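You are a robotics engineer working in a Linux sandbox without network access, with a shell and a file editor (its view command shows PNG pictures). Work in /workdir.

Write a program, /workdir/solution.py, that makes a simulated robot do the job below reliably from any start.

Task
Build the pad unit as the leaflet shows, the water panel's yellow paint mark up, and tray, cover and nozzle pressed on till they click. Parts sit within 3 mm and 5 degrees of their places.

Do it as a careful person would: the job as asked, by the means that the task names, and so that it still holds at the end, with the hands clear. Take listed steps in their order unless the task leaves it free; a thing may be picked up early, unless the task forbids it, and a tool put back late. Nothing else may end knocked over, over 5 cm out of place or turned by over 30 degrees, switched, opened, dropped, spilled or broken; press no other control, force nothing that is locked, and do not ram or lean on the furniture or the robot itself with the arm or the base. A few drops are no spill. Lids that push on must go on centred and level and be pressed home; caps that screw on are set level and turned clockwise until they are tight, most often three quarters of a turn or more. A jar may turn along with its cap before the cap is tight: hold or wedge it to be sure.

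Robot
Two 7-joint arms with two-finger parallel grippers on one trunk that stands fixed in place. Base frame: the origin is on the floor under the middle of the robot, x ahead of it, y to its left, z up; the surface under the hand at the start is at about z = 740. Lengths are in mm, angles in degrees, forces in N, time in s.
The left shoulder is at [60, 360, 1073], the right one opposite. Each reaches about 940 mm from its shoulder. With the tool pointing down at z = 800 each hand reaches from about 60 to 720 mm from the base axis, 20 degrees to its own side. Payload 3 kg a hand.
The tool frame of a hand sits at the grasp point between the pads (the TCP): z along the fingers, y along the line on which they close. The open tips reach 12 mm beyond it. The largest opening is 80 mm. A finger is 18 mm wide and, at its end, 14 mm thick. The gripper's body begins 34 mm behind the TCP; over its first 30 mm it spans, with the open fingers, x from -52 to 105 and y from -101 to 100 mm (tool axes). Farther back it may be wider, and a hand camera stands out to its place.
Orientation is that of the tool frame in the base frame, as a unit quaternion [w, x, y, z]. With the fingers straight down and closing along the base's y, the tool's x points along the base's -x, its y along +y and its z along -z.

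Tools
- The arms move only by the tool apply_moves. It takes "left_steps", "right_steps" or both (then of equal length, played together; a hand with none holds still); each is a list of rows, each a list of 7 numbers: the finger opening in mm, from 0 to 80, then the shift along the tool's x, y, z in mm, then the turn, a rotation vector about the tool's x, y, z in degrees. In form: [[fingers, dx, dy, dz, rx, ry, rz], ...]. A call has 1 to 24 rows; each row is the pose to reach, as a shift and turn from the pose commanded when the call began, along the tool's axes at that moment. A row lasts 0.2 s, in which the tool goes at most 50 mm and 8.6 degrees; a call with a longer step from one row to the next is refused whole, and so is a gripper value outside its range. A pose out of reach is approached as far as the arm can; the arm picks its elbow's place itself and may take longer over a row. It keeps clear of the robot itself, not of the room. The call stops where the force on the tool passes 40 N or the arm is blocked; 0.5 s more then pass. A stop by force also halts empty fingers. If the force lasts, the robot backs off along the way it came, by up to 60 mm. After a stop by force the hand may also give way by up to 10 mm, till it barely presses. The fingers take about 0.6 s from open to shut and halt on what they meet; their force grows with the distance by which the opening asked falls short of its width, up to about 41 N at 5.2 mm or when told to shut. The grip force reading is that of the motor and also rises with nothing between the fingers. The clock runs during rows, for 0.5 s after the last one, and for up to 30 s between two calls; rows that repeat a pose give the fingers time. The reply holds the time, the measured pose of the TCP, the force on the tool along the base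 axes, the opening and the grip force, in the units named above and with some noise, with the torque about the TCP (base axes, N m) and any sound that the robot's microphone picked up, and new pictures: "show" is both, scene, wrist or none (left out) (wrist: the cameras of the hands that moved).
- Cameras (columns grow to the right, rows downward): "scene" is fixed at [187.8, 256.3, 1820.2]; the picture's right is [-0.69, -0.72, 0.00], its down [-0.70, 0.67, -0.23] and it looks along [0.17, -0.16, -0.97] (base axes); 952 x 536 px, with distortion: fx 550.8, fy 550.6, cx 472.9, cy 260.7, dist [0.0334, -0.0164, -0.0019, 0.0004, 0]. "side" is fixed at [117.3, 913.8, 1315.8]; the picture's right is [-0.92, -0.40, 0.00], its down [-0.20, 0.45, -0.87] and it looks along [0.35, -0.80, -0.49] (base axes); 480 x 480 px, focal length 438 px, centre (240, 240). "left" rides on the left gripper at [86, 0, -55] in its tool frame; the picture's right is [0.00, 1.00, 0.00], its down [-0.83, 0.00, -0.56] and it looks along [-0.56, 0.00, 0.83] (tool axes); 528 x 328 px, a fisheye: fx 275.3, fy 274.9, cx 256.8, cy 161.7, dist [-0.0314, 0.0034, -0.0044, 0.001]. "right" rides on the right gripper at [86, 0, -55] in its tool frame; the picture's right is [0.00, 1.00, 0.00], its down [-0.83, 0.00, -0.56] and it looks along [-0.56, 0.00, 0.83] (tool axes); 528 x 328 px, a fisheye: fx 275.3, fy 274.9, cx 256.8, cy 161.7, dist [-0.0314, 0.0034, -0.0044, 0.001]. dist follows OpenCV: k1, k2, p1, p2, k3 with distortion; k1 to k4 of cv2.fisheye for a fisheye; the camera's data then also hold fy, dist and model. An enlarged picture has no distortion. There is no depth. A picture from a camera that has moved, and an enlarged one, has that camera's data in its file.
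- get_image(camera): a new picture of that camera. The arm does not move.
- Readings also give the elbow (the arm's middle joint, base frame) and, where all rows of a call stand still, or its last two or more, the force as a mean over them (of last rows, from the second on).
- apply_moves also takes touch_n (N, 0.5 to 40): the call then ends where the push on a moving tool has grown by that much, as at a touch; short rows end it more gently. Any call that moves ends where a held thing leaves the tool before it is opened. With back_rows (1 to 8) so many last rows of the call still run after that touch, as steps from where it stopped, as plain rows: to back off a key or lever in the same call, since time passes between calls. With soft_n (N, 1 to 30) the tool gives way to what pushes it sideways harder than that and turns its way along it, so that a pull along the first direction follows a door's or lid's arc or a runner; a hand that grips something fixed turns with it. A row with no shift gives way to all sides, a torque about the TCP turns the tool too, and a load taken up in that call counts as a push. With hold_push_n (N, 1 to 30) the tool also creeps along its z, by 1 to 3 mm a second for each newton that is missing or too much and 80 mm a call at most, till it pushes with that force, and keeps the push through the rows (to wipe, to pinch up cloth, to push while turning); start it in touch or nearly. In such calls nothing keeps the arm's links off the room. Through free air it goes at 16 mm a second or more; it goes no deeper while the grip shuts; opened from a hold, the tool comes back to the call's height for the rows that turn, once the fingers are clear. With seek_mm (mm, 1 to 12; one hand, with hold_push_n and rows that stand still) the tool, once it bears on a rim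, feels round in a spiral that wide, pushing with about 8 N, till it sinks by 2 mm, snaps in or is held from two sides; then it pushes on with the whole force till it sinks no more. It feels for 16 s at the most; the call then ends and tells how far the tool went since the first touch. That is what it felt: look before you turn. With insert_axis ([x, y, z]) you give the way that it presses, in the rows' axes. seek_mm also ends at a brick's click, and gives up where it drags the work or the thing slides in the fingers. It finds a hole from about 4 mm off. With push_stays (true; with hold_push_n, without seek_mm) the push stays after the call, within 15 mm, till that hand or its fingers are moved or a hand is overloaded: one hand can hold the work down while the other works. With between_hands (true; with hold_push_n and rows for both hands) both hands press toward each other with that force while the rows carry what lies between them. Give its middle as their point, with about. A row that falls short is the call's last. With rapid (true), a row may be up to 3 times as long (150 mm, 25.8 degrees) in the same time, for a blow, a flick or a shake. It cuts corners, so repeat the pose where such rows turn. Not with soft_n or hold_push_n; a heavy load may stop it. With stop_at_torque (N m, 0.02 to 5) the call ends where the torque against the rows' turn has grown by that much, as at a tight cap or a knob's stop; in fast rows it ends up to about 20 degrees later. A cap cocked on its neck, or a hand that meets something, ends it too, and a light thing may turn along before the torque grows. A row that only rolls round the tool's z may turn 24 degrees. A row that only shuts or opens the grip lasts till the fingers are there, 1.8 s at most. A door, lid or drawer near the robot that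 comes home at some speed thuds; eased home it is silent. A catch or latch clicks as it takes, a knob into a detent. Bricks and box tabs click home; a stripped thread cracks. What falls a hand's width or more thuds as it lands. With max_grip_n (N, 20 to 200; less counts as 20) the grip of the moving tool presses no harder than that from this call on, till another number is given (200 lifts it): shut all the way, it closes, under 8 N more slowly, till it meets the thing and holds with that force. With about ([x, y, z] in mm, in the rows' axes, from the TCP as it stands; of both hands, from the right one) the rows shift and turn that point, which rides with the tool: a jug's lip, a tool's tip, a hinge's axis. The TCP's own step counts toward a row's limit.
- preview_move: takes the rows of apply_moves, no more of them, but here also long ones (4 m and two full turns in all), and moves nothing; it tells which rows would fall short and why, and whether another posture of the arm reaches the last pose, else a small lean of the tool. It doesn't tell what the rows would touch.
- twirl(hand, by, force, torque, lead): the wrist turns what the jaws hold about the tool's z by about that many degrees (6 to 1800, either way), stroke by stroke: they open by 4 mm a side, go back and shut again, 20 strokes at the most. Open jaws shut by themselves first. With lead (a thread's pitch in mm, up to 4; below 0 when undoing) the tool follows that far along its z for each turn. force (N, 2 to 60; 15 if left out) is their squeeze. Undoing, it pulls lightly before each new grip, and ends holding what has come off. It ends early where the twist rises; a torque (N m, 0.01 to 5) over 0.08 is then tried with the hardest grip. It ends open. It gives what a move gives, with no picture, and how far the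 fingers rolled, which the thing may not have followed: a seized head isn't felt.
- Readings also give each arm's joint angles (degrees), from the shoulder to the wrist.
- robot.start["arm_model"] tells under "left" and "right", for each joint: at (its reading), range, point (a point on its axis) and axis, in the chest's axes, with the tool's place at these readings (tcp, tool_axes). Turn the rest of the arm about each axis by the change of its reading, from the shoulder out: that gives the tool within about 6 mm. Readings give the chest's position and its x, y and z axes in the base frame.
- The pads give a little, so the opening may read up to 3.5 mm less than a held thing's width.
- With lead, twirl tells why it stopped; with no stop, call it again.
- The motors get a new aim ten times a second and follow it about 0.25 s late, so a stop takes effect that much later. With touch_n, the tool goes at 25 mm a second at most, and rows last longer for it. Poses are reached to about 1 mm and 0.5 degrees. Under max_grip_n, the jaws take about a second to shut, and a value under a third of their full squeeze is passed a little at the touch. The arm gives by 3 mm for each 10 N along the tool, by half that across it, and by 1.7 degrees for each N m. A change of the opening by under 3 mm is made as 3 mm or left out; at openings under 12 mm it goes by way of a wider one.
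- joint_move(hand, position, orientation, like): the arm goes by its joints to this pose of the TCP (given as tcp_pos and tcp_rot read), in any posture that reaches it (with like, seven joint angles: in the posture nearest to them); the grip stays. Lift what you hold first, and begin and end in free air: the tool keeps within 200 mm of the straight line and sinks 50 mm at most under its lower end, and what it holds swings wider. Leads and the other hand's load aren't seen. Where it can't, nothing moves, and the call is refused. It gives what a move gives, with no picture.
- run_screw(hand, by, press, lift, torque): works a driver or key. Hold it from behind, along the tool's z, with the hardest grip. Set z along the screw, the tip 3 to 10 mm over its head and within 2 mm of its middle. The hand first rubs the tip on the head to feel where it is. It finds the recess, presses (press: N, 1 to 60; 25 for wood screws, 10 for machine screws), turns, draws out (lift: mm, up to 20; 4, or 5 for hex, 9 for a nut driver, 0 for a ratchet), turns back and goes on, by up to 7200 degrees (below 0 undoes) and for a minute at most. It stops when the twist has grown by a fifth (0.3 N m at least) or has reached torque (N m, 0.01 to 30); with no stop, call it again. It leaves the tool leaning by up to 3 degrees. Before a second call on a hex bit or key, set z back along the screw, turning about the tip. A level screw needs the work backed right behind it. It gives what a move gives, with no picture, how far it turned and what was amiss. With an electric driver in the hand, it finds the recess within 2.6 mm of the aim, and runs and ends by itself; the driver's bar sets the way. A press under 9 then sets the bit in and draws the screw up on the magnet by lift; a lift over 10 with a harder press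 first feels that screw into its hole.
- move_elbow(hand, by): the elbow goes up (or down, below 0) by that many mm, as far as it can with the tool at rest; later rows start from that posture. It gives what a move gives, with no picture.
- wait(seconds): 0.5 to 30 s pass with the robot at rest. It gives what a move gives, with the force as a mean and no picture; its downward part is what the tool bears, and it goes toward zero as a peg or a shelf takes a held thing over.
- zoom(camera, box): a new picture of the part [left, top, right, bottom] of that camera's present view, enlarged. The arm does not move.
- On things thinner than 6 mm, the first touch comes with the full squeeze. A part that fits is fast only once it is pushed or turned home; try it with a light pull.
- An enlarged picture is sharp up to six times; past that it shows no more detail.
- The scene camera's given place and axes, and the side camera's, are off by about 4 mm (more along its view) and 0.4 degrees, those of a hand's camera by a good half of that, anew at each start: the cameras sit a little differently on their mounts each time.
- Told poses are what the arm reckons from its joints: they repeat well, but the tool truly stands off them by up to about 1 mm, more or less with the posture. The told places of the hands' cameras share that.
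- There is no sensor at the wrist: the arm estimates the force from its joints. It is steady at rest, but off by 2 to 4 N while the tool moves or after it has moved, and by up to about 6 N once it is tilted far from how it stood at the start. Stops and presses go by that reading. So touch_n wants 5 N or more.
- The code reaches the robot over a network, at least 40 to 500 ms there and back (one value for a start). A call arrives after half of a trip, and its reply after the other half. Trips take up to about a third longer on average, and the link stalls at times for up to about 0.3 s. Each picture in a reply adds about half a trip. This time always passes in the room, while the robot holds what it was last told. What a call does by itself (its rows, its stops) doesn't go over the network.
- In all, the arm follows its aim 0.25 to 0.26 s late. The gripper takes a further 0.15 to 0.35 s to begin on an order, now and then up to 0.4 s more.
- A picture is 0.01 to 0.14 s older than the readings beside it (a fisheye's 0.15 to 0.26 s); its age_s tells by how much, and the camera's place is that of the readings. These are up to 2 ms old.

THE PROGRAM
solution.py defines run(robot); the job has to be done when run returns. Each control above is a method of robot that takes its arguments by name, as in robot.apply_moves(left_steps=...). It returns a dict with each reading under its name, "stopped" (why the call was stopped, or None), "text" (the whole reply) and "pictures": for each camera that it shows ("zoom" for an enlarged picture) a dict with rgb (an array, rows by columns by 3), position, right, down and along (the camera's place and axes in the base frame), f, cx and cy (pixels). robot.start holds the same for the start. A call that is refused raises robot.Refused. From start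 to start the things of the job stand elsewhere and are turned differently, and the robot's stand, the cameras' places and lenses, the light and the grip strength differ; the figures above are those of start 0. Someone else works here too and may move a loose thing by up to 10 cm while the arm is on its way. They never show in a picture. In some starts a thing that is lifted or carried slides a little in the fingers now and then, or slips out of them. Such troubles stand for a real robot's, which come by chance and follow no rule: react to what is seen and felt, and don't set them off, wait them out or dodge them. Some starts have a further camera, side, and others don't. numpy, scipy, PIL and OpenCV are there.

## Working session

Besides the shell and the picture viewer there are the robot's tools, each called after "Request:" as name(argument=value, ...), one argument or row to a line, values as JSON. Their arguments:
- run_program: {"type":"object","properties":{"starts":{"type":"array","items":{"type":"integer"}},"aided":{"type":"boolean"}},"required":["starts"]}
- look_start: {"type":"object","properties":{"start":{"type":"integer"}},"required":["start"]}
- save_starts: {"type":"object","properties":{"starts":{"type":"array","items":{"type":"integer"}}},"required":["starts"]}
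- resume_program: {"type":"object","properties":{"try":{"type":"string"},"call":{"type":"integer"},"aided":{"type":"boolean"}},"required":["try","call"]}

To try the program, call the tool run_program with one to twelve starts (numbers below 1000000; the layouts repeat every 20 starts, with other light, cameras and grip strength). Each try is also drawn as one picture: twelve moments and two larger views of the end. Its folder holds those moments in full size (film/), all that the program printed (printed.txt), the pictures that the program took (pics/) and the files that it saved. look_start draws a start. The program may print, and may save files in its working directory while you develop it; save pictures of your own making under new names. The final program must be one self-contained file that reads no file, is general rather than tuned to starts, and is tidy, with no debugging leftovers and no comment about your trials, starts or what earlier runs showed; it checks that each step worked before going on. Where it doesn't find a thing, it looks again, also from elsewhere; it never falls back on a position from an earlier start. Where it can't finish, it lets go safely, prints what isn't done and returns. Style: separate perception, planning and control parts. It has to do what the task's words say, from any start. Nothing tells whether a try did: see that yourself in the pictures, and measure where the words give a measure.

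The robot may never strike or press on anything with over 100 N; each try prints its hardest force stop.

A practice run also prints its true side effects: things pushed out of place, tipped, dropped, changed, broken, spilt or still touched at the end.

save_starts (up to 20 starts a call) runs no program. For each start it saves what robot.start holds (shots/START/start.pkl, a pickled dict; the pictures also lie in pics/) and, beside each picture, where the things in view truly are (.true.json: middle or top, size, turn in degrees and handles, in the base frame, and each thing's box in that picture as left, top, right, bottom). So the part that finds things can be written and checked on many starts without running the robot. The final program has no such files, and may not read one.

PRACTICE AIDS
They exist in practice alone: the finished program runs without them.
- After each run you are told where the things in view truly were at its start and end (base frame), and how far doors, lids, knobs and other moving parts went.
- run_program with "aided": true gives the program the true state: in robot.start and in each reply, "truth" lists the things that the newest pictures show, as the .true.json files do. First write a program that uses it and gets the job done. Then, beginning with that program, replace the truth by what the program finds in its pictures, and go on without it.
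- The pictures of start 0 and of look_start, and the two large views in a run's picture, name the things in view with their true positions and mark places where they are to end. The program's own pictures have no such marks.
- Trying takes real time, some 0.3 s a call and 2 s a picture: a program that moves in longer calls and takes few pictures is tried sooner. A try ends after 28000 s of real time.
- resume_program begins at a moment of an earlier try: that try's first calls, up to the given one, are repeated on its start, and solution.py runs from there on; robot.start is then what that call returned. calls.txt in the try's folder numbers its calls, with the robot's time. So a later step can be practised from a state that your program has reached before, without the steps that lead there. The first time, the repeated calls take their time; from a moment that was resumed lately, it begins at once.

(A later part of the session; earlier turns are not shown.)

```bash
cd /workdir && cat src/29_shapes.py src/30_kit.py
```

```text
LIGHT, WARM = 0, 1
BLACK = colour((-9, -0.25), (-0.85, -0.2))


def board_outline():
    return Outline(box(*BOARD_SIZE, (-1, 0)), [], colour=colour(warm=0.22))


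def pads_outline(opening):
    corners = np.array([(8.4, 0, 8.8), (8.6, 9.8, 8.8), (10.75, 8.8, -6.5), (-6.5, 7.65, -7.9), (-7.9, -0.15, -7)])
    corners[:, 1] += opening / 2
    edges = mirrored([straight(a, b, 5) for a, b in zip(corners, corners[1:])], Y)
    return Outline(box(6, (opening / 2, opening / 2 + 7), (-5, 8)).mirrored(Y), edges)


def base_outline():
    post = (box(36, (110, 145.3), (5, 45)) + box(36, (137, 145.3), (45, 101))
            + box((29.7, 36), (122, 145.3), (45, 101)).mirrored(X)
            + box(36, (142, 145.3), (101, 105)) + box((33.5, 36), (122, 145.3), (101, 105)).mirrored(X))
    pan = box(49, 157, (0, 6)) + box((47.2, 50), 156, (0, 35)).mirrored(X) + box(46, (157.2, 160), (0, 35)).mirrored(Y)
    along = (chain((35.9, 145.4, 35), (35.9, 145.4, 104.6), (35.8, 122, 104.6), (35.8, 122, 45.2), (35.7, 110, 45.2),
                   (35.7, 110, 6))
             + chain((29.7, 137, 45), (29.7, 122, 45), (29.7, 122, 100.5), (29.7, 137, 100.5), (29.7, 137, 45))
             + [straight((x, 0, z), (x, 148, z)) for x, z in ((49.7, 35.1), (47.2, 35), (50, 2.2))])
    across = [straight((-x, y, z), (x, y, z)) for x, y, z in (
        (36, 145.4, 104.7), (29.7, 137.1, 99.8), (29.7, 137.3, 45.3), (36, 110, 45), (36, 110, 6), (38, 159.8, 35))]
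    drain = [circle(23.7, 15), circle(19.7, 13.8), circle(10.8, 6)]
    return Outline(pan + post.mirrored(Y), mirrored(along, X, Y) + mirrored(across, Y) + drain)


def strainer_outline():
    rings = [circle(18.8, 23.4), circle(15.6, 23.8), circle(18.1, 0.4)]
    return Outline(cylinder(18.6, (0, 24)), rings, [barrel(18.6, 2, 22.5, 19.1)], colour(warm=(-9, -0.83)))


def frame_outline():
    leg = (box((25.5, 28), (120.7, 133.4), (0, 284.7)).mirrored(X) + box(25.5, (128, 130), (0, 288))
           + box(13, (130, 133), (0, 288)))
    trough = (box((24, 26), 121, (0, 22.7)) + box((26, 28), 121, (3, 13))).mirrored(X) + box(24, 128, (0, 2))
    body = leg.mirrored(Y) + trough + box(19, 70, (-2.5, 0)) + box(19, 35, (-5.5, 0)) + cylinder(7.7, (-18.8, 0))
    flange = [(25.2, 120.7, 0), (26.2, 120.8, 0), (27.1, 121.6, 0), (28, 124, 0), (28.3, 127, 0), (27.7, 130.4, 0), (26.3, 133.4, 0),
              (25.4, 133.4, 0)]
    wall = [(24.5, 0, 22.7), (25.8, 0, 22.7), (28.2, 0, 11), (28.3, 0, 7), (27.2, 0, 3.5), (25, 0, 1), (21, 0, 0)]
    ends = (chain((26, 120.7, 284.7), (26.3, 133.4, 284.7)) + chain((24, 128.3, 288.3), (0, 134.1, 288.3))
            + chain((26.3, 122, 0), (26.3, 133.4, 0)) + chain((18.4, 100, -0.9), (18.4, 8, -7.2)))
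    ends += chain((23.9, 0, 22.7), (23.9, 120, 22.7))
    apex = [straight((0, 134.3, 0), (0, 134.3, 288))]
    return Outline(body, mirrored(ends, X, Y) + mirrored(apex, Y) + [circle(8.1, -18.7, count=6)],
                   mirrored([bar(flange, 284.7 * Z), bar(wall, 120.5 * Y)], X, Y) + [barrel(8.1, -18.5, -8)],
                   BLACK, tone=-1)


def panel_outline():
    x, y, z = 20.5, 126.5, 123
    edges = (mirrored([straight((x, y, -z), (x, y, z), 36)], X, Y) + mirrored([straight((x, -y, z), (x, y, z), 36)], X, Z)
             + mirrored([straight((-x, y, z), (x, y, z), 45)], Y, Z))
    return Outline(box(x, y, z), edges, (), colour(warm=(-0.6, -0.18), rough=(0.45, 9)), ragged=True,
                   token=([straight((side, -45, z - 5), (side, 45, z - 5), 99)[0] for side in (-x, 0, x)], WARM),
                   reversible=True)


def tray_outline():
    tubes = np.arange(-2.5, 3) * 37.7
    body = (box((20.5, 22), 126.6, (-38.5, 0)).mirrored(X) + box((20.5, 22), 120.3, (-50, -38)).mirrored(X)
            + box(20.5, (125.2, 126.6), (-27, 0)).mirrored(Y) + box(20.5, 125.5, (-26.8, -24.8))
            + box((-35, -22), 112, (-1.8, 0)) + box((22, 35), (3.5, 112), (-1.8, 0)).mirrored(Y)
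            + box(16.3, (126.6, 131), (-2.6, -0.8)).mirrored(Y))
    body = sum((box(7, (y - 7, y + 7), (-25, -15.5)) for y in tubes), body)
    corner = (chain((22, 112, -0.3), (22, 126.6, -0.3), (22.5, 126.8, -38.5), (22.5, 120.2, -38.5), (22.7, 120.2, -49.7),
                    (22.7, 0, -49.7))
              + chain((20.6, 0, -0.2), (20.6, 125, -0.2)) + chain((20.5, 0, -24.8), (20.5, 125, -24.8)))
    end = [straight((-x, y, z), (x, y, z)) for x, y, z in ((20.5, 125.3, -24.9), (20.5, 125.4, -0.4), (22, 126.8, -27))]
    lips = [bar([(35.05, 4, -0.6), (34.6, 4, 0), (35, 4, -1.6), (28, 4, -0.9)], 108 * Y),
            bar([(22, 112.1, -0.3), (22, 112.1, -1.6), (22, 100, -0.9)], 13 * X)]
    tab = bar([(-16.3, 131, -0.9), (-16.3, 131, -2.5), (-16.3, 128.5, -1.7)], 32.6 * X)
    notch = mirrored([straight((23, 3.3, -0.3), (35, 3.3, -0.3))], Y)
    edges = mirrored(corner, X, Y) + mirrored(end, Y) + notch + [circle(8.5, -24.7, y, 6) for y in tubes]
    return Outline(body, edges, mirrored(lips, X, Y) + mirrored([tab], Y), BLACK, tone=-1,
                   token=([straight((x, -9, 0), (x, 9, 0))[0] for x in (27, 29, 31)], LIGHT), reversible=True)


def cover_outline():
    body = box(23.1, 126.6, (-20, -17)) + box((18, 20), 110, (-27, -20)).mirrored(X) + cylinder(13.7, (-17.2, 0))
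    plate = (mirrored([straight((23.1, -122, z), (23.1, 122, z)) for z in (-17.2, -19.7)], X)
             + mirrored([straight((-18, 126.6, z), (18, 126.6, z)) for z in (-17.2, -19.7)], Y))
    rings = [circle(13.5, -0.7), circle(7.3, -0.1), circle(5.75, -2.3, count=8), circle(13.9, -17.2)]
    return Outline(body, plate + rings, [barrel(13.9, -16.5, -1.5, 13.7)], colour((0.3, 9), (-0.7, -0.25)), tone=1)


def nozzle_outline():
    body = cylinder(5.5, (-16, 0)) + cylinder(10.8, (0, 12)) + cylinder(8.5, (12, 26)) + cylinder(7.3, (26, 30))
    rings = [circle(radius, z, count=6) for radius, z in ((4.3, -15.9), (10.3, 0), (10.5, 12), (8.2, 25.8), (7.15, 30))]
    nut = bar([11.5 * direction(angle) + 0.8 * Z for angle in range(30, 360, 60)], 10.4 * Z)
    return Outline(body, rings, [barrel(5.4, -14.5, -0.5), nut, barrel(8.4, 12.5, 25.5), barrel(7.3, 26.5, 29.5)],
                   colour(warm=(0.1, 9), green=(0.075, 9)), token=([straight((0, 0, 18), (0, 0, 31))[0]], WARM))


# ==================================================================================================
# The model of the kit. Each part's own axes are those that it has in the finished unit: z up,
# y along the base, x to the base's far side.
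# ==================================================================================================

BOARD_TOP = 752.0
BASE_ON_BOARD = shift(60, -45)
BOARD_SIZE = np.array([170.0, 420.0])
BOARD_FIXTURES = (box(52, (21, 34), (0, 30)).mirrored(Y).at(shift(0, -360))
                  + cylinder(12.5, (0, 18)).at(shift(-20, -265))
                  + box((30, 62), (135, 172), (0, 12)).mirrored(X, Y).at(BASE_ON_BOARD))
# The bench, and the room beyond the board's edges, which is left to whatever stands there.
KEEP_OUT = (box((-250, 900), 1200, (-100, -12)) + box((190, 900), 1200, (0, 265))
            + box((460, 900), 1200, (0, 1200)) + box((30, 900), (-1200, -432), (0, 145)))


@dataclass
class Grasp:
    tool: np.ndarray      # the tool's pose in the part's axes
    width: float
    opening: float
    cost: float = 0.0
    aside: float = 0.0    # the wide open hand stands off by this, and one finger draws the part in
    exact: bool = True    # if not, the part may turn as the fingers close, and end up narrower
    second: bool = False  # it is for a part that already stands in the unit

    def stance(self, taking):
        """The tool's pose in the part's axes and the opening, on taking the part or leaving it."""
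        if taking and self.aside:
            return self.tool @ shift(y=self.aside), 80
        return self.tool, self.opening


@dataclass(eq=False)
class Part:
    name: str
    solids: Solids
    outline: Outline
    rests: tuple = (pose(),)      # how it may lie on the board, the usual way first
    seat: np.ndarray = field(default_factory=pose)      # its place in the base's axes
    turns: tuple = (0,)           # the turns about z that leave it the same
    foot: tuple = (0, 0, 0)       # a corner with which it enters the unit
    depth: float = 0.0            # how far above its seat it first meets the unit
    play: tuple = (0.2, 0.2)      # how loosely it sits there, along x and y
    clicks: bool = False
    grasps: list = ()             # to mount it
    spare_grasps: list = ()       # only to move it to where there is more room
    second_grasps: list = ()      # for the other hand, where one cannot take it all the way
    pushes: list = ()             # to press it home with the fingertips

    @property
    def feet(self):
        return np.array([(x, y, 1) for x in (-1, 1) for y in (-1, 1)]) * self.foot


def nearest_turn(part, T, other):
    """Of the poses that look the same as T, the one nearest to the other."""
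    return max((T @ turn(Z, angle) for angle in part.turns), key=lambda same: np.sum(same[:3, :3] * other[:3, :3]))


def alike(part, T, other, distance, angle):
    return bool(np.less(apart(nearest_turn(part, T, other), other), (distance, angle)).all())


def grasp_family(point, approach, closing, width, play, tilts=(0,), cost=0.0, flipped=0.0):
    """Grasps at a point, tilted about the closing line; `flipped` prices the camera's other side."""
    straight = pose(point) @ axes(approach, closing)
    return [Grasp(straight @ turn(Y, tilt) @ turn(Z, flip), width, min(width + 2 * play, 80),
                  cost + abs(tilt) / 15 + extra)
            for tilt in tilts for flip, extra in ((0, 0), (180, flipped)) if extra is not None]


def base_part():
    pan = box(50, 160, (0, 6)) + box((47, 50), 160, (0, 35)).mirrored(X) + box(50, (157, 160), (0, 35)).mirrored(Y)
    post = (box(36, (110, 145.5), (0, 45)) + box(36, (137, 145.5), (0, 105))
            + box((29.7, 36), (122, 145.5), (0, 105)).mirrored(X))
    return Part("base", pan + post.mirrored(Y), base_outline(), turns=(0, 180))


def strainer_part():
    tilts = (0, -12, 12, -20, 20, -28, 28)
    grasps = [grasp for aside, play in ((0, 8), (0, 4), (-4, 4), (4, 4))
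              for grasp in grasp_family((aside, 0, 24), -Z, Y, 38, play, tilts, abs(aside) / 3 + (8 - play) / 4, None)]
    spare = []
    for forward in (0, -2, 2):
        spare += grasp_family((2 * forward, 0, 24), -Z, Y, 38, 4, range(-45, 46, 5), abs(forward) / 3, None)
        for side in (-1, 1):
            by_wall = grasp_family((forward, 16 * side, 23), -Z, Y, 5, 3, range(-25, 26, 5), 1 + abs(forward) / 3, None)
            spare += by_wall + [replace(grasp, aside=31 * side, cost=grasp.cost + 1) for grasp in by_wall]
    spare = [replace(grasp, exact=False) for grasp in spare]
    rests = (pose(), shift(12, 0, 19) @ axes(-X, Y), shift(z=24) @ turn(Y, 180))
    return Part("strainer", cylinder(19, (0, 24)), strainer_outline(), rests, shift(z=6), tuple(range(0, 360, 10)),
                depth=9, play=(1, 1), grasps=grasps, spare_grasps=spare)


def frame_part():
    leg = box(28.5, (129, 134.5), (0, 288)) + box((25.5, 28.5), (120.7, 133.4), (0, 285)).mirrored(X)
    solids = leg.mirrored(Y) + box(28.5, 133, (0, 22.7)) + box(19, 70, (-6, 0)) + box(8, 8, (-19, 0))
    grasps = [grasp for side in (-1, 1)
              for grasp in grasp_family((-23, side * 127.5, 112), X, -Y, 12.3, 14, (0, -15, 15), flipped=1.0)]
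    return Part("frame", solids, frame_outline(), (shift(-134, 0, 28.4) @ turn(Y, 90),), shift(z=46), foot=(28, 133, 0),
                depth=59, play=(1.3, 2.5), grasps=grasps, spare_grasps=grasps)


def panel_part():
    grasps = grasp_family((0, -106.5, 60), Y, X, 41, 14, flipped=2.0)
    second = [replace(grasp, second=True) for along in (0, -35, 35, -70, 70)
              for grasp in grasp_family((0, along, 113), -Z, X, 41, 12, (0, -12, 12, -22, 22), cost=abs(along) / 35)]
    return Part("panel", box(20.5, 126.5, 123), panel_outline(), (shift(z=126.5) @ axes(-X, -Z),), shift(z=186),
                (0, 180), (20, 126, -123), depth=272, play=(3, 1.5), grasps=grasps, second_grasps=second)


def tray_part():
    solids = box(22.3, 127, (-50, 0)) + box(35.5, 113, (-2, 0)) + box(16.5, 132, (-2, 0))
    across = [grasp for along in (-20, 20) for grasp in grasp_family((0, along, 1), -Z, X, 70.5, 5, (0, -12, 12))]
    by_wall = [grasp for side, along in itertools.product((-28, 28), (-20, 20))
               for grasp in grasp_family((side, along, 1), -Z, X, 15, 4, (0, -12, 12))]
    return Part("tray", solids, tray_outline(), (shift(z=50),), shift(z=338), foot=(22, 120, -50), depth=47, clicks=True,
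                grasps=across, spare_grasps=by_wall, pushes=grasp_family((0, 18, FINGER_TIP), -Z, X, 44, 0, (0, -12, 12)))


def cover_part():
    solids = box(23, 127, (-20, -17)) + box(20, 112, (-27, -20)) + cylinder(13.8, (-17, 0))
    grasps = [grasp for angle in (0, 90, 45, -45)
              for grasp in grasp_family((0, 0, -1), -Z, direction(angle), 27, 9, (0, -12, 12), cost=abs(angle) / 60)]
    pushes = [grasp for angle in (0, 90)
              for grasp in grasp_family((0, 0, FINGER_TIP), -Z, direction(angle), 0, 0, (0, -12, 12))]
    return Part("cover", solids, cover_outline(), (shift(z=27),), shift(z=358), (0, 180), (20, 110, -27), depth=8,
                clicks=True, grasps=grasps, spare_grasps=grasps, pushes=pushes)


def nozzle_part():
    solids = cylinder(5.4, (-16, 0)) + cylinder(11, (0, 12)) + cylinder(8.4, (12, 30))
    grasps = [grasp for (tilt, height), play in itertools.product(((0, 3), (12, 4.5), (22, 5.5)), (7, 3.5))
              for grasp in grasp_family((height, 0, 22), -X, Y, 16.5, play, (-tilt,), (7 - play) / 4, flipped=3.0)]
    slants = [(np.array([0, np.cos(a), np.sin(a)]), max(22.0, 46 * abs(np.sin(a)) + 14 * abs(np.cos(a))))
              for a in np.radians([0, -15, 15, -30, 30, -45, 45, -75, 75, 90])]
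    spare = [grasp for (closing, width), tilt, forward, height
             in itertools.product(slants, range(-50, 51, 5), (0, -4, 4), (3, 6))
             for grasp in grasp_family((height + min(abs(tilt) / 8, 2), 0, 7) + forward * np.cross(X, closing), -X,
                                       closing, round(width), 4, (tilt,),
                                       3 * abs(closing[1] * closing[2]) + (abs(forward) + height - 3) / 6)]
    spare = [replace(grasp, exact=False) for grasp in spare]
    pushes = [grasp for angle in (0, 90)
              for grasp in grasp_family((0, 0, 30 + FINGER_TIP), -Z, direction(angle), 0, 0, (0, -12, 12))]
    return Part("nozzle", solids, nozzle_outline(), (shift(7, 0, 10) @ axes(-X, Y),), shift(z=358),
                tuple(range(0, 360, 60)), (0, 0, -16), depth=16, clicks=True, grasps=grasps, spare_grasps=spare, pushes=pushes)


BOARD = Part("board", box(*BOARD_SIZE, (-12, 0)), board_outline(), turns=(0, 180))
BASE, STRAINER, FRAME, PANEL = base_part(), strainer_part(), frame_part(), panel_part()
TRAY, COVER, NOZZLE = tray_part(), cover_part(), nozzle_part()
ORDER = (STRAINER, FRAME, PANEL, TRAY, COVER, NOZZLE)
SUPPORT = {STRAINER: BASE, FRAME: BASE, PANEL: FRAME, TRAY: FRAME, COVER: TRAY, NOZZLE: COVER}


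def bearers_of(part):
    """The parts by which a part's seat is known."""
    return [SUPPORT[part], *([SUPPORT[SUPPORT[part]]] if SUPPORT[part] in SUPPORT else [])]
```

```bash
cd /workdir && cat src/38_world.py src/42_fit.py
```

```text
# ==================================================================================================
# Perception: what is believed
# ==================================================================================================

def spread(mm, degrees):
    """The covariance of a pose; each of the two is one number or three, in the pose's own axes."""
    return np.diag(np.r_[np.broadcast_to(mm, 3), np.broadcast_to(degrees, 3)].astype(float) ** 2)


def flat(mm, degrees):
    """The covariance of a thing that may have slid on what it stands on."""
    return spread(np.r_[np.broadcast_to(mm, 2), 0], (0, 0, degrees))


def looseness(part):
    """The covariance of a part about its seat."""
    return flat(0.6 * np.array(part.play), 0.2 * part.play[0]) + spread(0.15, 0.06)


def adjoint(T):
    """Takes a small motion in the axes of T to the axes in which T is given."""
    R, lever = T[:3, :3], np.cross(np.eye(3), T[:3, 3])
    return np.block([[R, np.radians(1) * lever @ R], [np.zeros((3, 3)), R]])


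class World:
    """The poses of parts, hands and cameras, with the covariance of all their errors together.

    A thing may ride on a carrier: a part or a camera on a hand, a hand on its told pose. What one
    picture shows of two things thus tells how they stand to each other, whatever the camera's error."""

    def __init__(self):
        self.local, self.carrier, self.slot = {}, {}, {}
        self.covariance = np.zeros((0, 0))
        self.mounted = []

    def __contains__(self, key):
        return key in self.local

    def __getitem__(self, key):
        carrier = self.carrier.get(key)
        return self.local[key] if carrier is None else self[carrier] @ self.local[key]

    def copy(self):
        other = World()
        other.take_over(self)
        return other

    def take_over(self, other):
        for name, value in vars(other).items():
            setattr(self, name, value.copy())

    def place(self, key, T, covariance, carrier=None):
        """Starts afresh with a thing; T is its pose on its carrier."""
        if key not in self.slot:
            self.slot[key] = slice(len(self.covariance), len(self.covariance) + 6)
            self.covariance = np.pad(self.covariance, (0, 6))
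        own = self.slot[key]
        self.covariance[own], self.covariance[:, own] = 0, 0
        self.covariance[own, own] = covariance
        self.local[key], self.carrier[key] = T, carrier

    def forget(self, key):
        self.local.pop(key, None)
        self.carrier.pop(key, None)

    def loosen(self, keys, covariance, frame):
        """Allows for these things having moved together, by a covariance about the given frame."""
        moves = np.zeros((len(self.covariance), 6))
        for key in keys:
            moves[self.slot[key]] = adjoint(inv(self[key]) @ frame)
        self.covariance += moves @ covariance @ moves.T

    def suppose(self, part, T, covariance):
        """Starts afresh with a part at about this pose. All parts that are not held ride on the base."""
        self.place(part, T if part is BASE else inv(self[BASE]) @ T, spread(0, 0), None if part is BASE else BASE)
        self.loosen([part], covariance, part.solids.at(T).middle)

    def fade(self, key, kept, usual, covariance):
        """Keeps only a share of what is known of a pose that otherwise scatters so about a usual one."""
        own = self.slot[key]
        self.local[key] = between(usual, self.local[key], kept)
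        self.covariance[own] *= kept
        self.covariance[:, own] *= kept
        self.covariance[own, own] += (1 - kept ** 2) * covariance

    def note_mounted(self, part):
        """From now on the part rides on what bears it."""
        self.place(part, inv(self[SUPPORT[part]]) @ self.nearest_seat(part), looseness(part), SUPPORT[part])
        self.mounted.append(part)

    def unsettle(self, part):
        """Allows for the base or a mounted part having shifted within its play."""
        if part is BASE:
            self.loosen([BASE], flat(0.6, 0.2), self[BASE])
        else:
            self.fade(part, 0.8, inv(self[SUPPORT[part]]) @ self.nearest_seat(part), looseness(part))

    def carry(self, key, carrier):
        """Hands a thing over to another carrier, where it is."""
        T, own, moves = self[key], self.slot[key], np.eye(len(self.covariance))
        for holder, sign in ((self.carrier[key], 1), (carrier, -1)):
            moves[own, self.slot[holder]] += sign * adjoint(inv(T) @ self[holder])
        self.covariance = moves @ self.covariance @ moves.T
        self.local[key], self.carrier[key] = inv(self[carrier]) @ T, carrier

    def correct(self, change):
        for key, own in self.slot.items():
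            if key in self:
                self.local[key] = self.local[key] @ from_twist(change[own])

    def slopes(self, key, points, ways):
        """How far points of a thing move along the given ways with each of the errors."""
        slopes = np.zeros((len(points), len(self.covariance)))
        while key in self.slot:
            T = self[key]
            levers = np.radians(np.cross(points - T[:3, 3], ways))
            slopes[:, self.slot[key]] = np.c_[ways @ T[:3, :3], levers @ T[:3, :3]]
            key = self.carrier[key]
        return slopes

    def offset_slopes(self, key, other, points):
        """The slopes of where these points of one thing are relative to another, along x, y and z."""
        points, ways = np.repeat(points, 3, 0), np.tile(np.eye(3), (len(points), 1))
        return self.slopes(key, points, ways) - self.slopes(other, points, ways)

    def doubt(self, key, other, points):
        """The largest standard deviations along x, y and z of these points, relative to another thing."""
        slopes = self.offset_slopes(key, other, points)
        return np.sqrt((slopes @ self.covariance * slopes).sum(1)).reshape(-1, 3).max(0)

    @property
    def parts(self):
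        return [part for part in (BASE, *ORDER) if part in self]

    @property
    def board(self):
        return self[BASE] @ inv(BASE_ON_BOARD)

    def off_board(self, points):
        """How far points lie beyond the board's edges, seen from above."""
        return np.linalg.norm((np.abs(apply(inv(self.board), points)[..., :2]) - BOARD_SIZE).clip(0), axis=-1)

    def seat(self, part):
        """Where the part belongs, as the part that bears it stands now."""
        return self[SUPPORT[part]] @ inv(SUPPORT[part].seat) @ part.seat

    def nearest_seat(self, part):
        return nearest_turn(part, self.seat(part), self[part])

    def feet_offsets(self, part):
        """How far the part's feet are from where they belong, in the seat's axes."""
        return apply(inv(self.nearest_seat(part)) @ self[part], part.feet) - part.feet

    def solids(self, without=()):
        things = (part.solids.at(self[part]) for part in self.parts if part not in without)
        return sum(things, BOARD_FIXTURES.at(self.board))


# ==================================================================================================
# Perception: fitting outlines to pictures
# ==================================================================================================

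PEAKS = 5             # how many edges are kept along each search line
REACH = 32            # steps to each side along a search line


class Picture:
    """An enlarged, hence undistorted, picture, and the robot's body as it stood in it."""

    def __init__(self, data, camera, screens):
        self.rgb, self.camera, self.screens = data["rgb"], camera, screens
        self.f, self.centre = data["f"], np.array([data["cx"], data["cy"]])
        self.size = np.array(self.rgb.shape[1::-1])
        self.logs = np.log(self.rgb.astype(np.float32) + 16)

    def project(self, view, points):
        local = (points - view[:3, 3]) @ view[:3, :3]
        return local[..., :2] / np.maximum(local[..., 2:], 1e-3) * self.f + self.centre

    def shows(self, pixels, margin=0):
        return ((pixels >= margin) & (pixels <= self.size - 1 - margin)).all(-1)

    def smoothed(self, step):
        return cv2.GaussianBlur(self.logs, (0, 0), 0.75 * step)

    def roughness(self, scale):
        """How much fine pattern there is about each pixel, at `scale` pixels to the millimetre."""
        grey = cv2.GaussianBlur(self.logs.mean(2), (0, 0), max(0.7, 0.25 * scale))
        slope = np.hypot(*np.gradient(grey)) * max(1.0, 0.35 * scale)
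        return cv2.GaussianBlur(np.clip(slope / 0.045 - 0.25, 0, 1), (0, 0), max(1.2, 1.1 * scale))[..., None]


def model_error(outline):
    """How closely the true edges keep to an outline."""
    return 1.2 if outline.ragged else 0.25


def look_up(image, pixels):
    grid = pixels.reshape(len(pixels), -1, 2).astype(np.float32)
    values = cv2.remap(image, grid, None, cv2.INTER_LINEAR, borderMode=cv2.BORDER_REPLICATE)
    return values.reshape(*pixels.shape[:-1], -1)


def visible_pieces(world, part, eye, screens):
    """The pieces of a part's outline that can be seen from the eye, the edge that each is on, and
    the side (1 or -1) on which the part lies where a piece is on its silhouette."""
    outline, T = part.outline, world[part]
    pieces, edge = outline.pieces(apply(inv(T), eye))
    pieces, body = apply(T, pieces), outline.body.at(T)
    middle = pieces[:, PIECE_POINTS // 2]
    aside = unit(np.cross(middle - eye, pieces[:, -1] - pieces[:, 0]))
    covered = [body.hide(eye, 2 * (middle + way * aside) - eye, 0).astype(int) for way in (1.2, -1.2)]
    side = covered[0] - covered[1]
    others = sum((other.outline.body.at(world[other]) for other in world.parts if other is not part), body + screens)
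    seen = np.flatnonzero(side != 0 if outline.ragged else side == side)
    hidden = others.hide(eye, pieces[seen][:, [0, PIECE_POINTS // 2, -1]].reshape(-1, 3)).reshape(-1, 3)
    seen = seen[~hidden.any(1)]
    return pieces[seen], edge[seen], side[seen]


@dataclass
class Readings:
    """For each piece of outline: what edges lie across it, and how it would move with each error."""

    slopes: np.ndarray       # pixels across the piece for each error of the world
    peaks: np.ndarray        # where the edges lie, in pixels from the piece
    strengths: np.ndarray
    clutter: np.ndarray      # how much edge strength there is to a pixel of search line
    width: np.ndarray        # how closely the true edge is expected
    chance: np.ndarray       # that it shows at all
    weight: np.ndarray       # less than 1, since the pieces of one edge share their errors
    owner: np.ndarray
    ways: np.ndarray         # the direction in the room that lies across the piece
    debug: np.ndarray  #D

    @staticmethod
    def joined(several):
        return Readings(*(np.concatenate(columns) for columns in zip(*(vars(one).values() for one in several))))

    def odds(self, moved, width, rows=slice(None)):
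        """For pieces moved so far, how well each edge explains them, against none doing so."""
        off = (self.peaks[rows] - moved[..., None]) / width[..., None]
        scale = self.chance[rows] / (1 - self.chance[rows]) / (2.5 * width * self.clutter[rows])
        return self.strengths[rows] * scale[..., None] * np.exp(-0.5 * off ** 2)


def read_edges(world, picture, part, covariance):
    """Searches across each visible piece of the part's outline, as far as the covariance asks."""
    view, outline = world[picture.camera], part.outline
    pieces, edge, side = visible_pieces(world, part, view[:3, 3], picture.screens)
    pixels = picture.project(view, pieces)
    usable = picture.shows(pixels, 3).all(1) & (np.linalg.norm(pixels[:, -1] - pixels[:, 0], axis=1) > 3)
    pieces, pixels, edge, side = (values[usable] for values in (pieces, pixels, edge, side))
    length = np.linalg.norm(pixels[:, -1] - pixels[:, 0], axis=1)
    normals = unit(np.gradient(pixels, axis=1))[..., ::-1] * [-1, 1]
    middle, normal = pixels[:, PIECE_POINTS // 2], normals[:, PIECE_POINTS // 2]
    offsets = middle[None] - middle[:, None]
    crowded = ((np.abs(normal @ normal.T) > 0.97) & (np.abs((offsets * normal[:, None]).sum(2)) < 2.5)
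               & (np.linalg.norm(offsets, axis=2) < 0.7 * length[:, None] + 2.5) & (edge != edge[:, None])).any(1)
    keep = (side != 0) | ~crowded
    if keep.sum() < 3:
        return None
    points, pixels, normals, normal, edge, side, length = (
        values[keep] for values in (pieces[:, PIECE_POINTS // 2], pixels, normals, normal, edge, side, length))

    local = apply(inv(view), points)
    scale = picture.f / local[:, 2]
    ways = np.c_[normal, -(normal * local[:, :2]).sum(1) / local[:, 2]] * scale[:, None] @ view[:3, :3].T
    slopes = world.slopes(part, points, ways) - world.slopes(picture.camera, points, ways)
    reach = 3 * np.sqrt((slopes @ covariance * slopes).sum(1)) + 5
    step = max(1.0, np.percentile(reach, 80) / REACH, np.median(scale) * (0.5 if outline.ragged else 0.15))

    lines = pixels[:, None] + step * np.arange(-REACH - 1, REACH + 2)[:, None, None] * normals[:, None]
    if outline.ragged:
        profile = look_up(picture.roughness(np.median(scale)), lines).mean(2)
        response = (profile[:, 2:, 0] - profile[:, :-2, 0]).clip(*np.where(side > 0, [[0], [9]], [[-9], [0]])[..., None])
        response = np.abs(response) / step * max(1.2, 1.1 * np.median(scale)) * 0.3
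    else:
        profile = look_up(picture.smoothed(step), lines).mean(2)
        change = (profile[:, 2:] - profile[:, :-2]) / 2
        response = np.sqrt((change ** 2).mean(2))
        response *= np.where(change.mean(2) * (side * outline.tone)[:, None] < 0, 0.3, 1)
    before, here, after = response[:, :-2], response[:, 1:-1], response[:, 2:]
    floor = np.maximum(0.008, 2.5 * np.percentile(response, 25, axis=1, keepdims=True))
    strength = np.where((here > before) & (here >= after) & (here > floor), here / (here + 0.05), 0)
    place = step * (np.arange(1 - REACH, REACH) + 0.5 * (before - after) / np.minimum(before - 2 * here + after, -1e-9))
    near = np.abs(np.arange(1 - REACH, REACH) * step) < np.maximum(reach, 10 * step)[:, None]
    best = np.argsort(-strength * near, axis=1)[:, :PEAKS]
    clutter = ((strength * near).sum(1) + 0.6) / near.sum(1) / step
    width = np.hypot(0.45 * step, scale * model_error(outline))
    weight = np.bincount(edge)[edge] ** -0.5 * np.minimum(length / 12, 1) * np.where(side != 0, 1, 0.5)
    return Readings(slopes, np.take_along_axis(np.where(strength > 0, place, 0), best, 1),
                    np.take_along_axis(strength * near, best, 1), clutter, width, np.where(side != 0, 0.85, 0.55),
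                    weight, np.full(len(edge), part), unit(ways),
                    np.c_[edge, side, pixels[:, 0], pixels[:, -1], normal, ways @ world[part][:3, :3], apply(inv(world[part]), points)],  #D
                    )


def sample_matches(readings, covariance, random, count=400):
    """Likely errors, found by matching piece after piece in many ways at once (a particle filter)."""
    errors, covariance, weights = np.zeros((count, len(covariance))), covariance.copy(), np.ones(count)
    promise = readings.strengths.max(1) * readings.chance / readings.clutter * readings.weight ** 0.5
    for row in np.argsort(-promise * random.uniform(0.3, 1, len(promise)))[:150]:
        gain = covariance @ readings.slopes[row]
        variance = gain @ readings.slopes[row] + (1.5 * readings.width[row]) ** 2
        moved = errors @ readings.slopes[row]
        odds = np.c_[readings.odds(moved, np.sqrt(variance), row), np.ones(count)].cumsum(1)
        choice = (odds < random.uniform(0, odds[:, -1])[:, None]).sum(1)
        surprise = np.where(choice < PEAKS, readings.peaks[row, choice % PEAKS] - moved,
                            random.normal(0, np.sqrt(variance), count))
        errors += np.outer(surprise, gain / variance)
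        covariance -= np.outer(gain, gain / variance)
        weights *= odds[:, -1] ** 0.5
        weights /= weights.sum()
        if (weights ** 2).sum() > 2.5 / count:
            errors, weights = errors[random.choice(count, count, p=weights)], np.ones(count)
    return errors[random.choice(count, 6, p=weights / weights.sum())]


def polish(readings, covariance, so_far, error):
    """The nearest best error by reweighted least squares, its covariance and its score.

    The readings were taken with the error `so_far` already allowed for."""
    slopes = readings.slopes
    for blur in (1.6, 1.3, 1, 1, 1, 1):
        odds = readings.odds(slopes @ (error - so_far), blur * readings.width)
        total = odds.sum(1)
        target = (odds * readings.peaks).sum(1) / np.maximum(total, 1e-12) + slopes @ so_far
        weighted = slopes.T * (total / (1 + total) * readings.weight / readings.width ** 2)
        shrink = np.linalg.inv(np.eye(len(covariance)) + covariance @ weighted @ slopes)
        error = shrink @ covariance @ weighted @ target
    surprise = error @ weighted @ (target - slopes @ error)
    return error, shrink @ covariance, readings.weight @ np.log1p(total) - surprise / 2, total


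def share_found(readings, found, part):
    """The share of a part's edges that were found. The direction that is worst borne out counts for
    half, since a part that has slid along its length still matches on its long sides."""
    own = readings.owner == part
    weight, ways = (readings.weight * readings.chance)[own], readings.ways[own]
    overall = weight @ found[own] / (weight.sum() + 0.5)
    directional = np.linalg.solve(ways.T * weight @ ways + np.eye(3) / 2,
                                  ways.T * weight * found[own] @ ways + overall * np.eye(3) / 2)
    DEV.setdefault('share', {})[part.name] = (round(float(overall), 2), round(float(np.linalg.eigvals(directional).real.min()), 2), round(float(weight.sum())))  #D
    return (overall + np.linalg.eigvals(directional).real.min()) / 2


def fit(world, pictures, parts):
    """The world as it is in the light of these pictures, and the share of each part's edges found."""
    error, covariance, random = np.zeros(len(world.covariance)), world.covariance, np.random.default_rng(0)
    trial, support = world.copy(), dict.fromkeys(parts, 0.0)
    for search in (True, True, False):
        found = [read_edges(trial, picture, part, covariance) for picture in pictures for part in parts]
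        if not any(found):
            break
        readings = Readings.joined(filter(None, found))
        starts = [error, *(error + sample_matches(readings, covariance, random) if search else ())]
        error, left, _, odds = max((polish(readings, world.covariance, error, start) for start in starts),
                                   key=lambda result: result[2])
        covariance = 4 * left + 0.03 * covariance
        trial = world.copy()
        trial.correct(error)
        trial.covariance = (left + left.T) / 2
        support = {part: share_found(readings, odds / (1 + odds), part) for part in parts}
        DEV['fit'] = (found, readings, odds)  #D
    return trial, support


def foresee(world, view, screens, parts):
    """The world with the covariance that it would have after a picture of these parts from this pose."""
    trial, eye = world.copy(), view[:3, 3]
    trial.place("trial camera", view, spread(1, 0.2))
    known = np.zeros_like(trial.covariance)
    for part in parts:
        pieces, edge, side = visible_pieces(world, part, eye, screens)
        points = pieces[:, PIECE_POINTS // 2]
        rays, local = points - eye, apply(inv(view), points)
        ways = np.cross(unit(rays), pieces[:, -1] - pieces[:, 0])
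        distance = np.linalg.norm(rays, axis=1)
        weight = (np.bincount(edge)[edge] ** -0.5 * np.where(side != 0, 0.8, 0.2)
                  * np.minimum(np.linalg.norm(ways, axis=1) * 50 / distance, 1)
                  * (np.abs(local[:, :2]) < [1.1, 0.6] * local[:, 2:]).all(1))
        slopes = trial.slopes(part, points, unit(ways)) - trial.slopes("trial camera", points, unit(ways))
        known += slopes.T * weight / (model_error(part.outline) ** 2 + (distance / 1000) ** 2) @ slopes
    trial.covariance = np.linalg.solve(np.eye(len(known)) + trial.covariance @ known, trial.covariance)
    return trial
```

```bash
cd /workdir && cat src/44_search.py src/46_eyes.py
```

```text
# ==================================================================================================
# Perception: searching the bench by colour and rough shape
# ==================================================================================================

CELL = 3.0
GROUND = np.stack(np.meshgrid(np.arange(150, 900, CELL), np.arange(-680, 720, CELL), 0, indexing="ij"), 3)[:, :, 0]
SOFTNESS = np.array([0.3, 0.18, 0.06, 0.3])     # of the limits of a colour
LEAST_MATCH = 0.35


def tints(logs):
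    red, green, blue = np.moveaxis(logs, -1, 0)
    return np.stack([(red + green + blue) / 3, red - blue, green - (red + blue) / 2], -1)


class Overview:
    """A picture of the bench, with its colours taken relative to the board's wood."""

    def __init__(self, world, picture):
        self.picture, self.view = picture, world[picture.camera]
        pixels = picture.project(self.view, GROUND + BOARD_TOP * Z)
        own, shown = tints(picture.smoothed(1)), picture.shows(pixels)
        ground = look_up(own, pixels)
        if BASE in world:
            self.off_board = world.off_board(GROUND)
            wooden = shown & (self.off_board < 1)
        else:
            self.off_board = np.zeros(shown.shape)
            wooden = shown & (ground[..., WARM] > np.percentile(ground[..., WARM], 15) + 0.3)
        if wooden.sum() < 300:
            raise Trouble("the board is not in view")
        scale = picture.f / (self.view[2, 3] - BOARD_TOP)
        self.traits = np.dstack([own - np.median(ground[wooden], 0), picture.roughness(max(scale, 1.5))])

    def evidence(self, limits, height, known):
        """Over the ground: 1 where this colour shows at this height, -1 where another does, and 0 where
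        the robot or one of the known solids is in the way."""
        inside = np.minimum(self.traits - limits[:, 0], limits[:, 1] - self.traits) / SOFTNESS
        fits = np.clip(inside + 0.5, 0, 1).prod(2).astype(np.float32)
        points, eye = GROUND + (BOARD_TOP + height) * Z, self.view[:3, 3]
        pixels = self.picture.project(self.view, points)
        sparse = points[1::3, 1::3]
        beyond = eye + (sparse - eye) * (eye[2] - BOARD_TOP) / (eye[2] - BOARD_TOP - height)
        hidden = (self.picture.screens + known).hide(eye, beyond.reshape(-1, 3)).reshape(sparse.shape[:2])
        seen = cv2.resize(1 - hidden.astype(np.float32), GROUND.shape[1::-1]) * self.picture.shows(pixels)
        return (2 * look_up(fits, pixels)[..., 0] - 1) * seen


def stencil(body):
    """Weights that reward a colour on the body's footprint and punish it round about."""
    height = np.ptp(body.corners[:, 2])
    gap = 2 + 0.15 * min(height, 60)
    count = int((np.linalg.norm(body.corners[:, :2], axis=1).max() + gap + 15) / CELL)
    steps = np.arange(-count, count + 1) * CELL
    points = np.stack(np.meshgrid(steps, steps, -1, indexing="ij"), 3).reshape(-1, 3)
    footprint = body.hide(1e6 * Z, points, 0).reshape(len(steps), -1)
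    away = ndimage.distance_transform_edt(~footprint) * CELL
    ring = (away > gap) & (away < gap + 13)
    return (footprint / footprint.sum() - 0.6 * ring / ring.sum()).astype(np.float32)


def guesses(overview, part, known, count):
    """The likeliest resting poses of a part by its colour, those on the board and the usual way up first."""
    found = []
    for rest in part.rests:
        bias = -overview.off_board / 150 - (0 if rest is part.rests[0] else 0.1)
        body = part.outline.body.at(rest)
        top, weights = body.corners[:, 2].max(), stencil(body)
        evidence = np.mean([overview.evidence(part.outline.colour, top * share, known)
                            for share in ((0.25, 0.85) if top > 100 else (0.6,))], 0).astype(np.float32)
        period = 360 / len(part.turns) if abs(rest[2, 2]) > 0.9 else 360
        middle = (len(weights) // 2,) * 2
        for yaw in np.linspace(0, period, int(np.ceil(period / max(130 / middle[0], 1.5))), endpoint=False):
            turned = cv2.warpAffine(weights, cv2.getRotationMatrix2D(middle, yaw, 1), weights.shape)
            match = cv2.filter2D(evidence, -1, turned, borderType=cv2.BORDER_CONSTANT) + bias
            peaks = np.argwhere((match == cv2.dilate(match, np.ones((15, 15)))) & (match > LEAST_MATCH))
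            found += [(match[i, j], shift(*GROUND[i, j] + BOARD_TOP * Z) @ turn(Z, yaw) @ rest) for i, j in peaks]
    best = []
    for _, T in sorted(found, key=lambda one: -one[0]):
        if not any(alike(part, either, other, 25, 35) for other in best for either in either_way(part, T)):
            best.append(T)
            DEV.setdefault('match', []).append(round(float(_), 2))  #D
        if len(best) == count:
            break
    return best


def either_way(part, T):
    """The pose, and for a part whose ends differ by little, the same end for end."""
    middle = part.solids.at(T).middle
    return [T, middle @ turn(Z, 180) @ inv(middle) @ T] if part.outline.token else [T]


def distinction(world, picture, part, T):
    """How clearly the picture shows the token of a part at this pose; NaN if that place is not in view."""
    if not part.outline.token:
        return 0.0
    lines, tint = part.outline.token
    view, points = world[picture.camera], apply(T, lines)
    pixels = picture.project(view, points)
    if not picture.shows(pixels).all() or picture.screens.hide(view[:3, 3], points.reshape(-1, 3)).any():
        return np.nan
    return look_up(tints(picture.smoothed(2)), pixels)[..., tint].std(1).max()


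# ==================================================================================================
# Perception: looking
# ==================================================================================================

SCENE_ERROR = spread((4, 4, 12), 0.4)
SCENE_DRIFT = spread((1.5, 1.5, 4), 0.08)          # stands for its lens's errors, from one region to the next
MOUNT_ERROR = spread((1.4, 1.4, 2.5), 0.22)
REST_ERROR = spread(0.3, 0.15)
SLIP = spread((2.5, 0.3, 2.5), (0.6, 3, 0.9))      # of a part in the fingers, in the tool's axes
LEAST_SUPPORT, GOOD_SUPPORT = 0.42, 0.62           # to follow a part, and to know it anew
BY_SIZE = (FRAME, PANEL, COVER, TRAY, STRAINER, NOZZLE)


class Eyes:
    """Takes pictures and brings the world into line with them."""

    def __init__(self, link, world, hands):
        self.link, self.world, self.hands = link, world, hands
        self.lenses = link.readings["pictures"]
        self.sureness = {}       # that a part's ends have been told apart rightly
        scene = self.lenses["scene"]
        world.place("scene", pose(scene["position"]) @ axes(scene["along"], np.array(scene["down"])), SCENE_ERROR)
        for hand in hands:
            world.place(hand.name, CAMERA_MOUNT, MOUNT_ERROR, hand.tool)

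    def screens(self, camera):
        """What of the robot may be in a camera's way."""
        bodies = (gripper_solids(hand.width).at(hand.pose) if hand.name == camera else hand.solids() for hand in self.hands)
        return sum(bodies, Solids()).grown(2)

    def size(self, camera):
        return np.array(self.lenses[camera]["rgb"].shape[1::-1], float)

    def pixels(self, camera, points):
        """Roughly where points lie in a camera's own picture, and the pixels to a millimetre there."""
        lens, local = self.lenses[camera], apply(inv(self.world[camera]), points)
        angle = np.arctan2(np.linalg.norm(local[:, :2], axis=1), local[:, 2])[:, None]
        radius = np.tan(angle.clip(0, 1.3)) if camera == "scene" else angle
        return (unit(local[:, :2]) * radius * lens["f"] + [lens["cx"], lens["cy"]],
                lens["f"] / np.linalg.norm(local, axis=1, keepdims=True))

    def frame(self, camera, points, margin):
        """The corners of the part of a camera's picture that holds these points."""
        pixels, scale = self.pixels(camera, points)
        low = (pixels - margin * scale - 5).min(0).clip(0, self.size(camera) - 40)
        return np.array([low, (pixels + margin * scale + 5).max(0).clip(low + 40, self.size(camera))])

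    def picture(self, camera, frame):
        if not self.link.at_rest:
            self.link.call("wait", seconds=0.5)
        reply = self.link.call("zoom", camera=camera, box=np.ravel(frame).tolist())
        return Picture(reply["pictures"]["zoom"], camera, self.screens(camera))

    def explain(self, world, pictures, parts):
        """The world with those of the parts fitted that show in the pictures, and their support."""
        while parts:
            trial, support = fit(world, pictures, parts)
            DEV['last'] = (world, pictures, parts, trial, support, dict(DEV.get('share', {})))  #D
            found = [part for part in parts if support[part] >= LEAST_SUPPORT]
            if not any(0 < support[part] < LEAST_SUPPORT for part in parts):
                return trial, support
            parts = found
        return world, {}

    def track(self, pictures, parts):
        self.world.take_over(self.explain(self.world, pictures, parts)[0])
        dev_fit(self, 'track', *DEV['last'])  #D

    def follow(self, pictures, part, others, motion, frame):
        """Fits a part that may have moved by a covariance about a frame, taking it to have moved no more
        than the pictures call for. Tells whether it shows in them."""
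        best, bar, notes = None, LEAST_SUPPORT, []
        for scale in (0.02, 1, 8):
            trial = self.world.copy()
            trial.loosen([part], scale * motion, frame)
            trial, support = self.explain(trial, pictures, [part, *others])
            notes.append(round(float(support.get(part, 0)), 2))  #D
            if support.get(part, 0) >= bar:
                best, bar = trial, support[part] + 0.04
                kept = DEV['last']  #D
        dev_fit(self, f'follow{notes}', *(kept if best else DEV['last']))  #D
        if best:
            self.world.take_over(best)
        return bool(best)

    def calibrate(self, hand):
        """Finds how a hand's camera sits on its mount, from the finger pads in its picture."""
        pads = Part("pads", Solids(), pads_outline(hand.width))
        picture = self.picture(hand.name, self.frame(hand.name, pads.outline.body.at(hand.pose).corners, 6))
        picture.screens = Solids()
        self.world.place(pads, pose(), spread(0.1, 0), hand.tool)
        self.track([picture], [pads])
        self.world.forget(pads)

    def identify(self, camera, part, candidates):
        """Looks closely at guessed poses of a part, and keeps the one that its edges bear out."""
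        trials = []
        for guess in candidates:
            corners = part.solids.at(guess).corners
            mm, degrees = 6 + np.ptp(corners[:, 2]) / 30, 1 + 400 / np.linalg.norm(np.ptp(corners[:, :2], axis=0))
            picture = self.picture(camera, self.frame(camera, corners, 2 * mm))
            for T in either_way(part, guess):
                trial = self.world.copy()
                trial.suppose(part, T, flat(mm, degrees) + REST_ERROR)
                prior = trial  #D
                trial, support = fit(trial, [picture], [part])
                dev_fit(self, 'identify', prior, [picture], [part], trial, support, DEV.get('share', {}))  #D
                support[part] -= min(trial.off_board(trial[part][:3, 3]) / 200, 0.15)
                clarity = np.nan_to_num(distinction(trial, picture, part, trial[part]))
                trials.append((clarity, support[part], trial, picture))
                log('   distinction %.3f' % trials[-1][0]) if part.outline.token else None  #D
            if max(support for _, support, *_ in trials) >= GOOD_SUPPORT:
                break
        needed = max([GOOD_SUPPORT - 0.07] + [support - 0.15 for _, support, *_ in trials])
        trials = [trial for trial in trials if trial[1] >= needed]
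        if trials:
            _, _, trial, picture = max(trials, key=lambda one: one[:2])
            self.world.take_over(trial)
            self.sureness[part] = 0.0
            self.tell_ends(picture, part)
        return bool(trials)

    def tell_ends(self, picture, part):
        """Turns a lying part end for end if, by all pictures so far, its token is at the other end."""
        if part.outline.reversible:
            own, other = either_way(part, self.world[part])
            lead = distinction(self.world, picture, part, own) - distinction(self.world, picture, part, other)
            self.sureness[part] = self.sureness.get(part, 0.0) + np.nan_to_num(lead)
            log('   ends', part.name, '%.3f %.3f' % (lead, self.sureness[part]))  #D
            if self.sureness[part] < 0:
                self.sureness[part] *= -1
                self.world.suppose(part, other, flat(1, 1) + REST_ERROR)

    def locate(self, camera, part):
        """Finds a lying part where it was, or nearly so. Tells whether it is there."""
        solids = part.solids.at(self.world[part])
        picture = self.picture(camera, self.frame(camera, solids.corners, 10))
        if not self.follow([picture], part, [], flat(3, 2), solids.middle):
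            return False
        self.tell_ends(picture, part)
        return True

    def overview(self, camera):
        frame = [(0, 0), self.size(camera)]
        if BASE in self.world:
            frame = self.frame(camera, box(*BOARD_SIZE, (0, 100)).at(self.world.board).corners, 60)
        return Overview(self.world, self.picture(camera, frame))

    def find_base(self, camera):
        """Finds the board by its colour, and the base on it. Tells whether they are there."""
        boards = guesses(self.overview(camera), BOARD, Solids(), 2)
        return self.identify(camera, BASE, [nearest_turn(BOARD, board, pose()) @ BASE_ON_BOARD for board in boards])

    def survey(self, camera, parts):
        """Looks for these loose parts, where they were or anywhere else. Returns those not found."""
        missing = [part for part in BY_SIZE if part in parts and not (part in self.world and self.locate(camera, part))]
        overview = self.overview(camera) if missing else None
        for part in missing.copy():
            known = (other.outline.body.at(self.world[other]) for other in self.world.parts if other not in missing)
            if self.identify(camera, part, guesses(overview, part, sum(known, Solids()).grown(3), 3)):
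                missing.remove(part)
        return missing

    def register(self):
        """Finds with the hands' cameras where the board that the scene camera shows stands to the arms."""
        self.world.loosen(["scene", BASE], spread((12, 12, 0), (0, 0, 0.5)), self.world[BASE])
        whole = box(*BOARD_SIZE, (0, 260)).at(self.world.board)
        self.track(self.close_ups([hand.name for hand in self.hands], self.world.parts, [whole], 40), self.world.parts)

    def close_ups(self, cameras, parts, regions, margin):
        """Pictures of what each camera can see of the parts in the first region, and in the others
        where that shows them much larger."""
        pictures = []
        for camera in cameras:
            eye, screens, frames = self.world[camera][:3, 3], self.screens(camera), []
            points = np.concatenate([visible_pieces(self.world, part, eye, screens)[0][:, 0] for part in parts])
            pixels = self.pixels(camera, points)[0]
            points = points[((pixels > 0) & (pixels < self.size(camera))).all(1)]
            for region in regions:
                inside = points[region.distances(points).min(0) < 0]
                if len(inside) > 5:
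                    frame = self.frame(camera, inside, margin)
                    if not frames or np.ptp(frames[0], axis=0).max() > 1.7 * max(np.ptp(frame, axis=0).max(), 88):
                        frames.append(frame)
            pictures += [self.picture(camera, frame) for frame in frames]
        return pictures

    def inspect(self, cameras, part, motion, frame, in_unit=True):
        """Finds a part again that may have moved so about this frame, together with what is to bear it.

        Tells whether the part was seen."""
        T, bearers = self.world[part], bearers_of(part) if in_unit else []
        regions = [part.solids.grown(55 if in_unit else 5).at(T)]
        if in_unit and part.foot[1]:
            mouth = shift(z=part.depth) @ self.world.seat(part)
            regions += [box(50, 30, 35).at(mouth @ shift(0, end * part.foot[1], part.foot[2])) for end in (-1, 1)]
        pictures = self.close_ups(cameras, [part, *bearers], regions, 8)
        for bearer in bearers:
            self.world.unsettle(bearer)
        if "scene" in cameras:
            self.world.loosen(["scene"], SCENE_DRIFT, self.world["scene"])
        return self.follow(pictures, part, bearers, motion, frame)

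    def judge_of_views(self, holder, helper):
        """A function that tells how much doubt a view from the helper would leave about the held part's feet."""
        part, trial = holder.load, self.world.copy()
        parts, screens = [part, *bearers_of(part)], holder.solids().grown(2)
        trial.loosen([part], SLIP, holder.pose)
        trial.loosen([SUPPORT[part]], flat(1, 0.3), trial[SUPPORT[part]])
        trial = foresee(trial, trial[holder.name], self.screens(holder.name), parts)
        fingers = gripper_solids(helper.width).grown(2).at(inv(CAMERA_MOUNT))
        feet = apply(trial[part], part.feet)

        def judge(view):
            doubt = foresee(trial, view, screens + fingers.at(view), parts).doubt(part, SUPPORT[part], feet)
            return np.linalg.norm(doubt * [1, 1, 0.3])
        return judge
```

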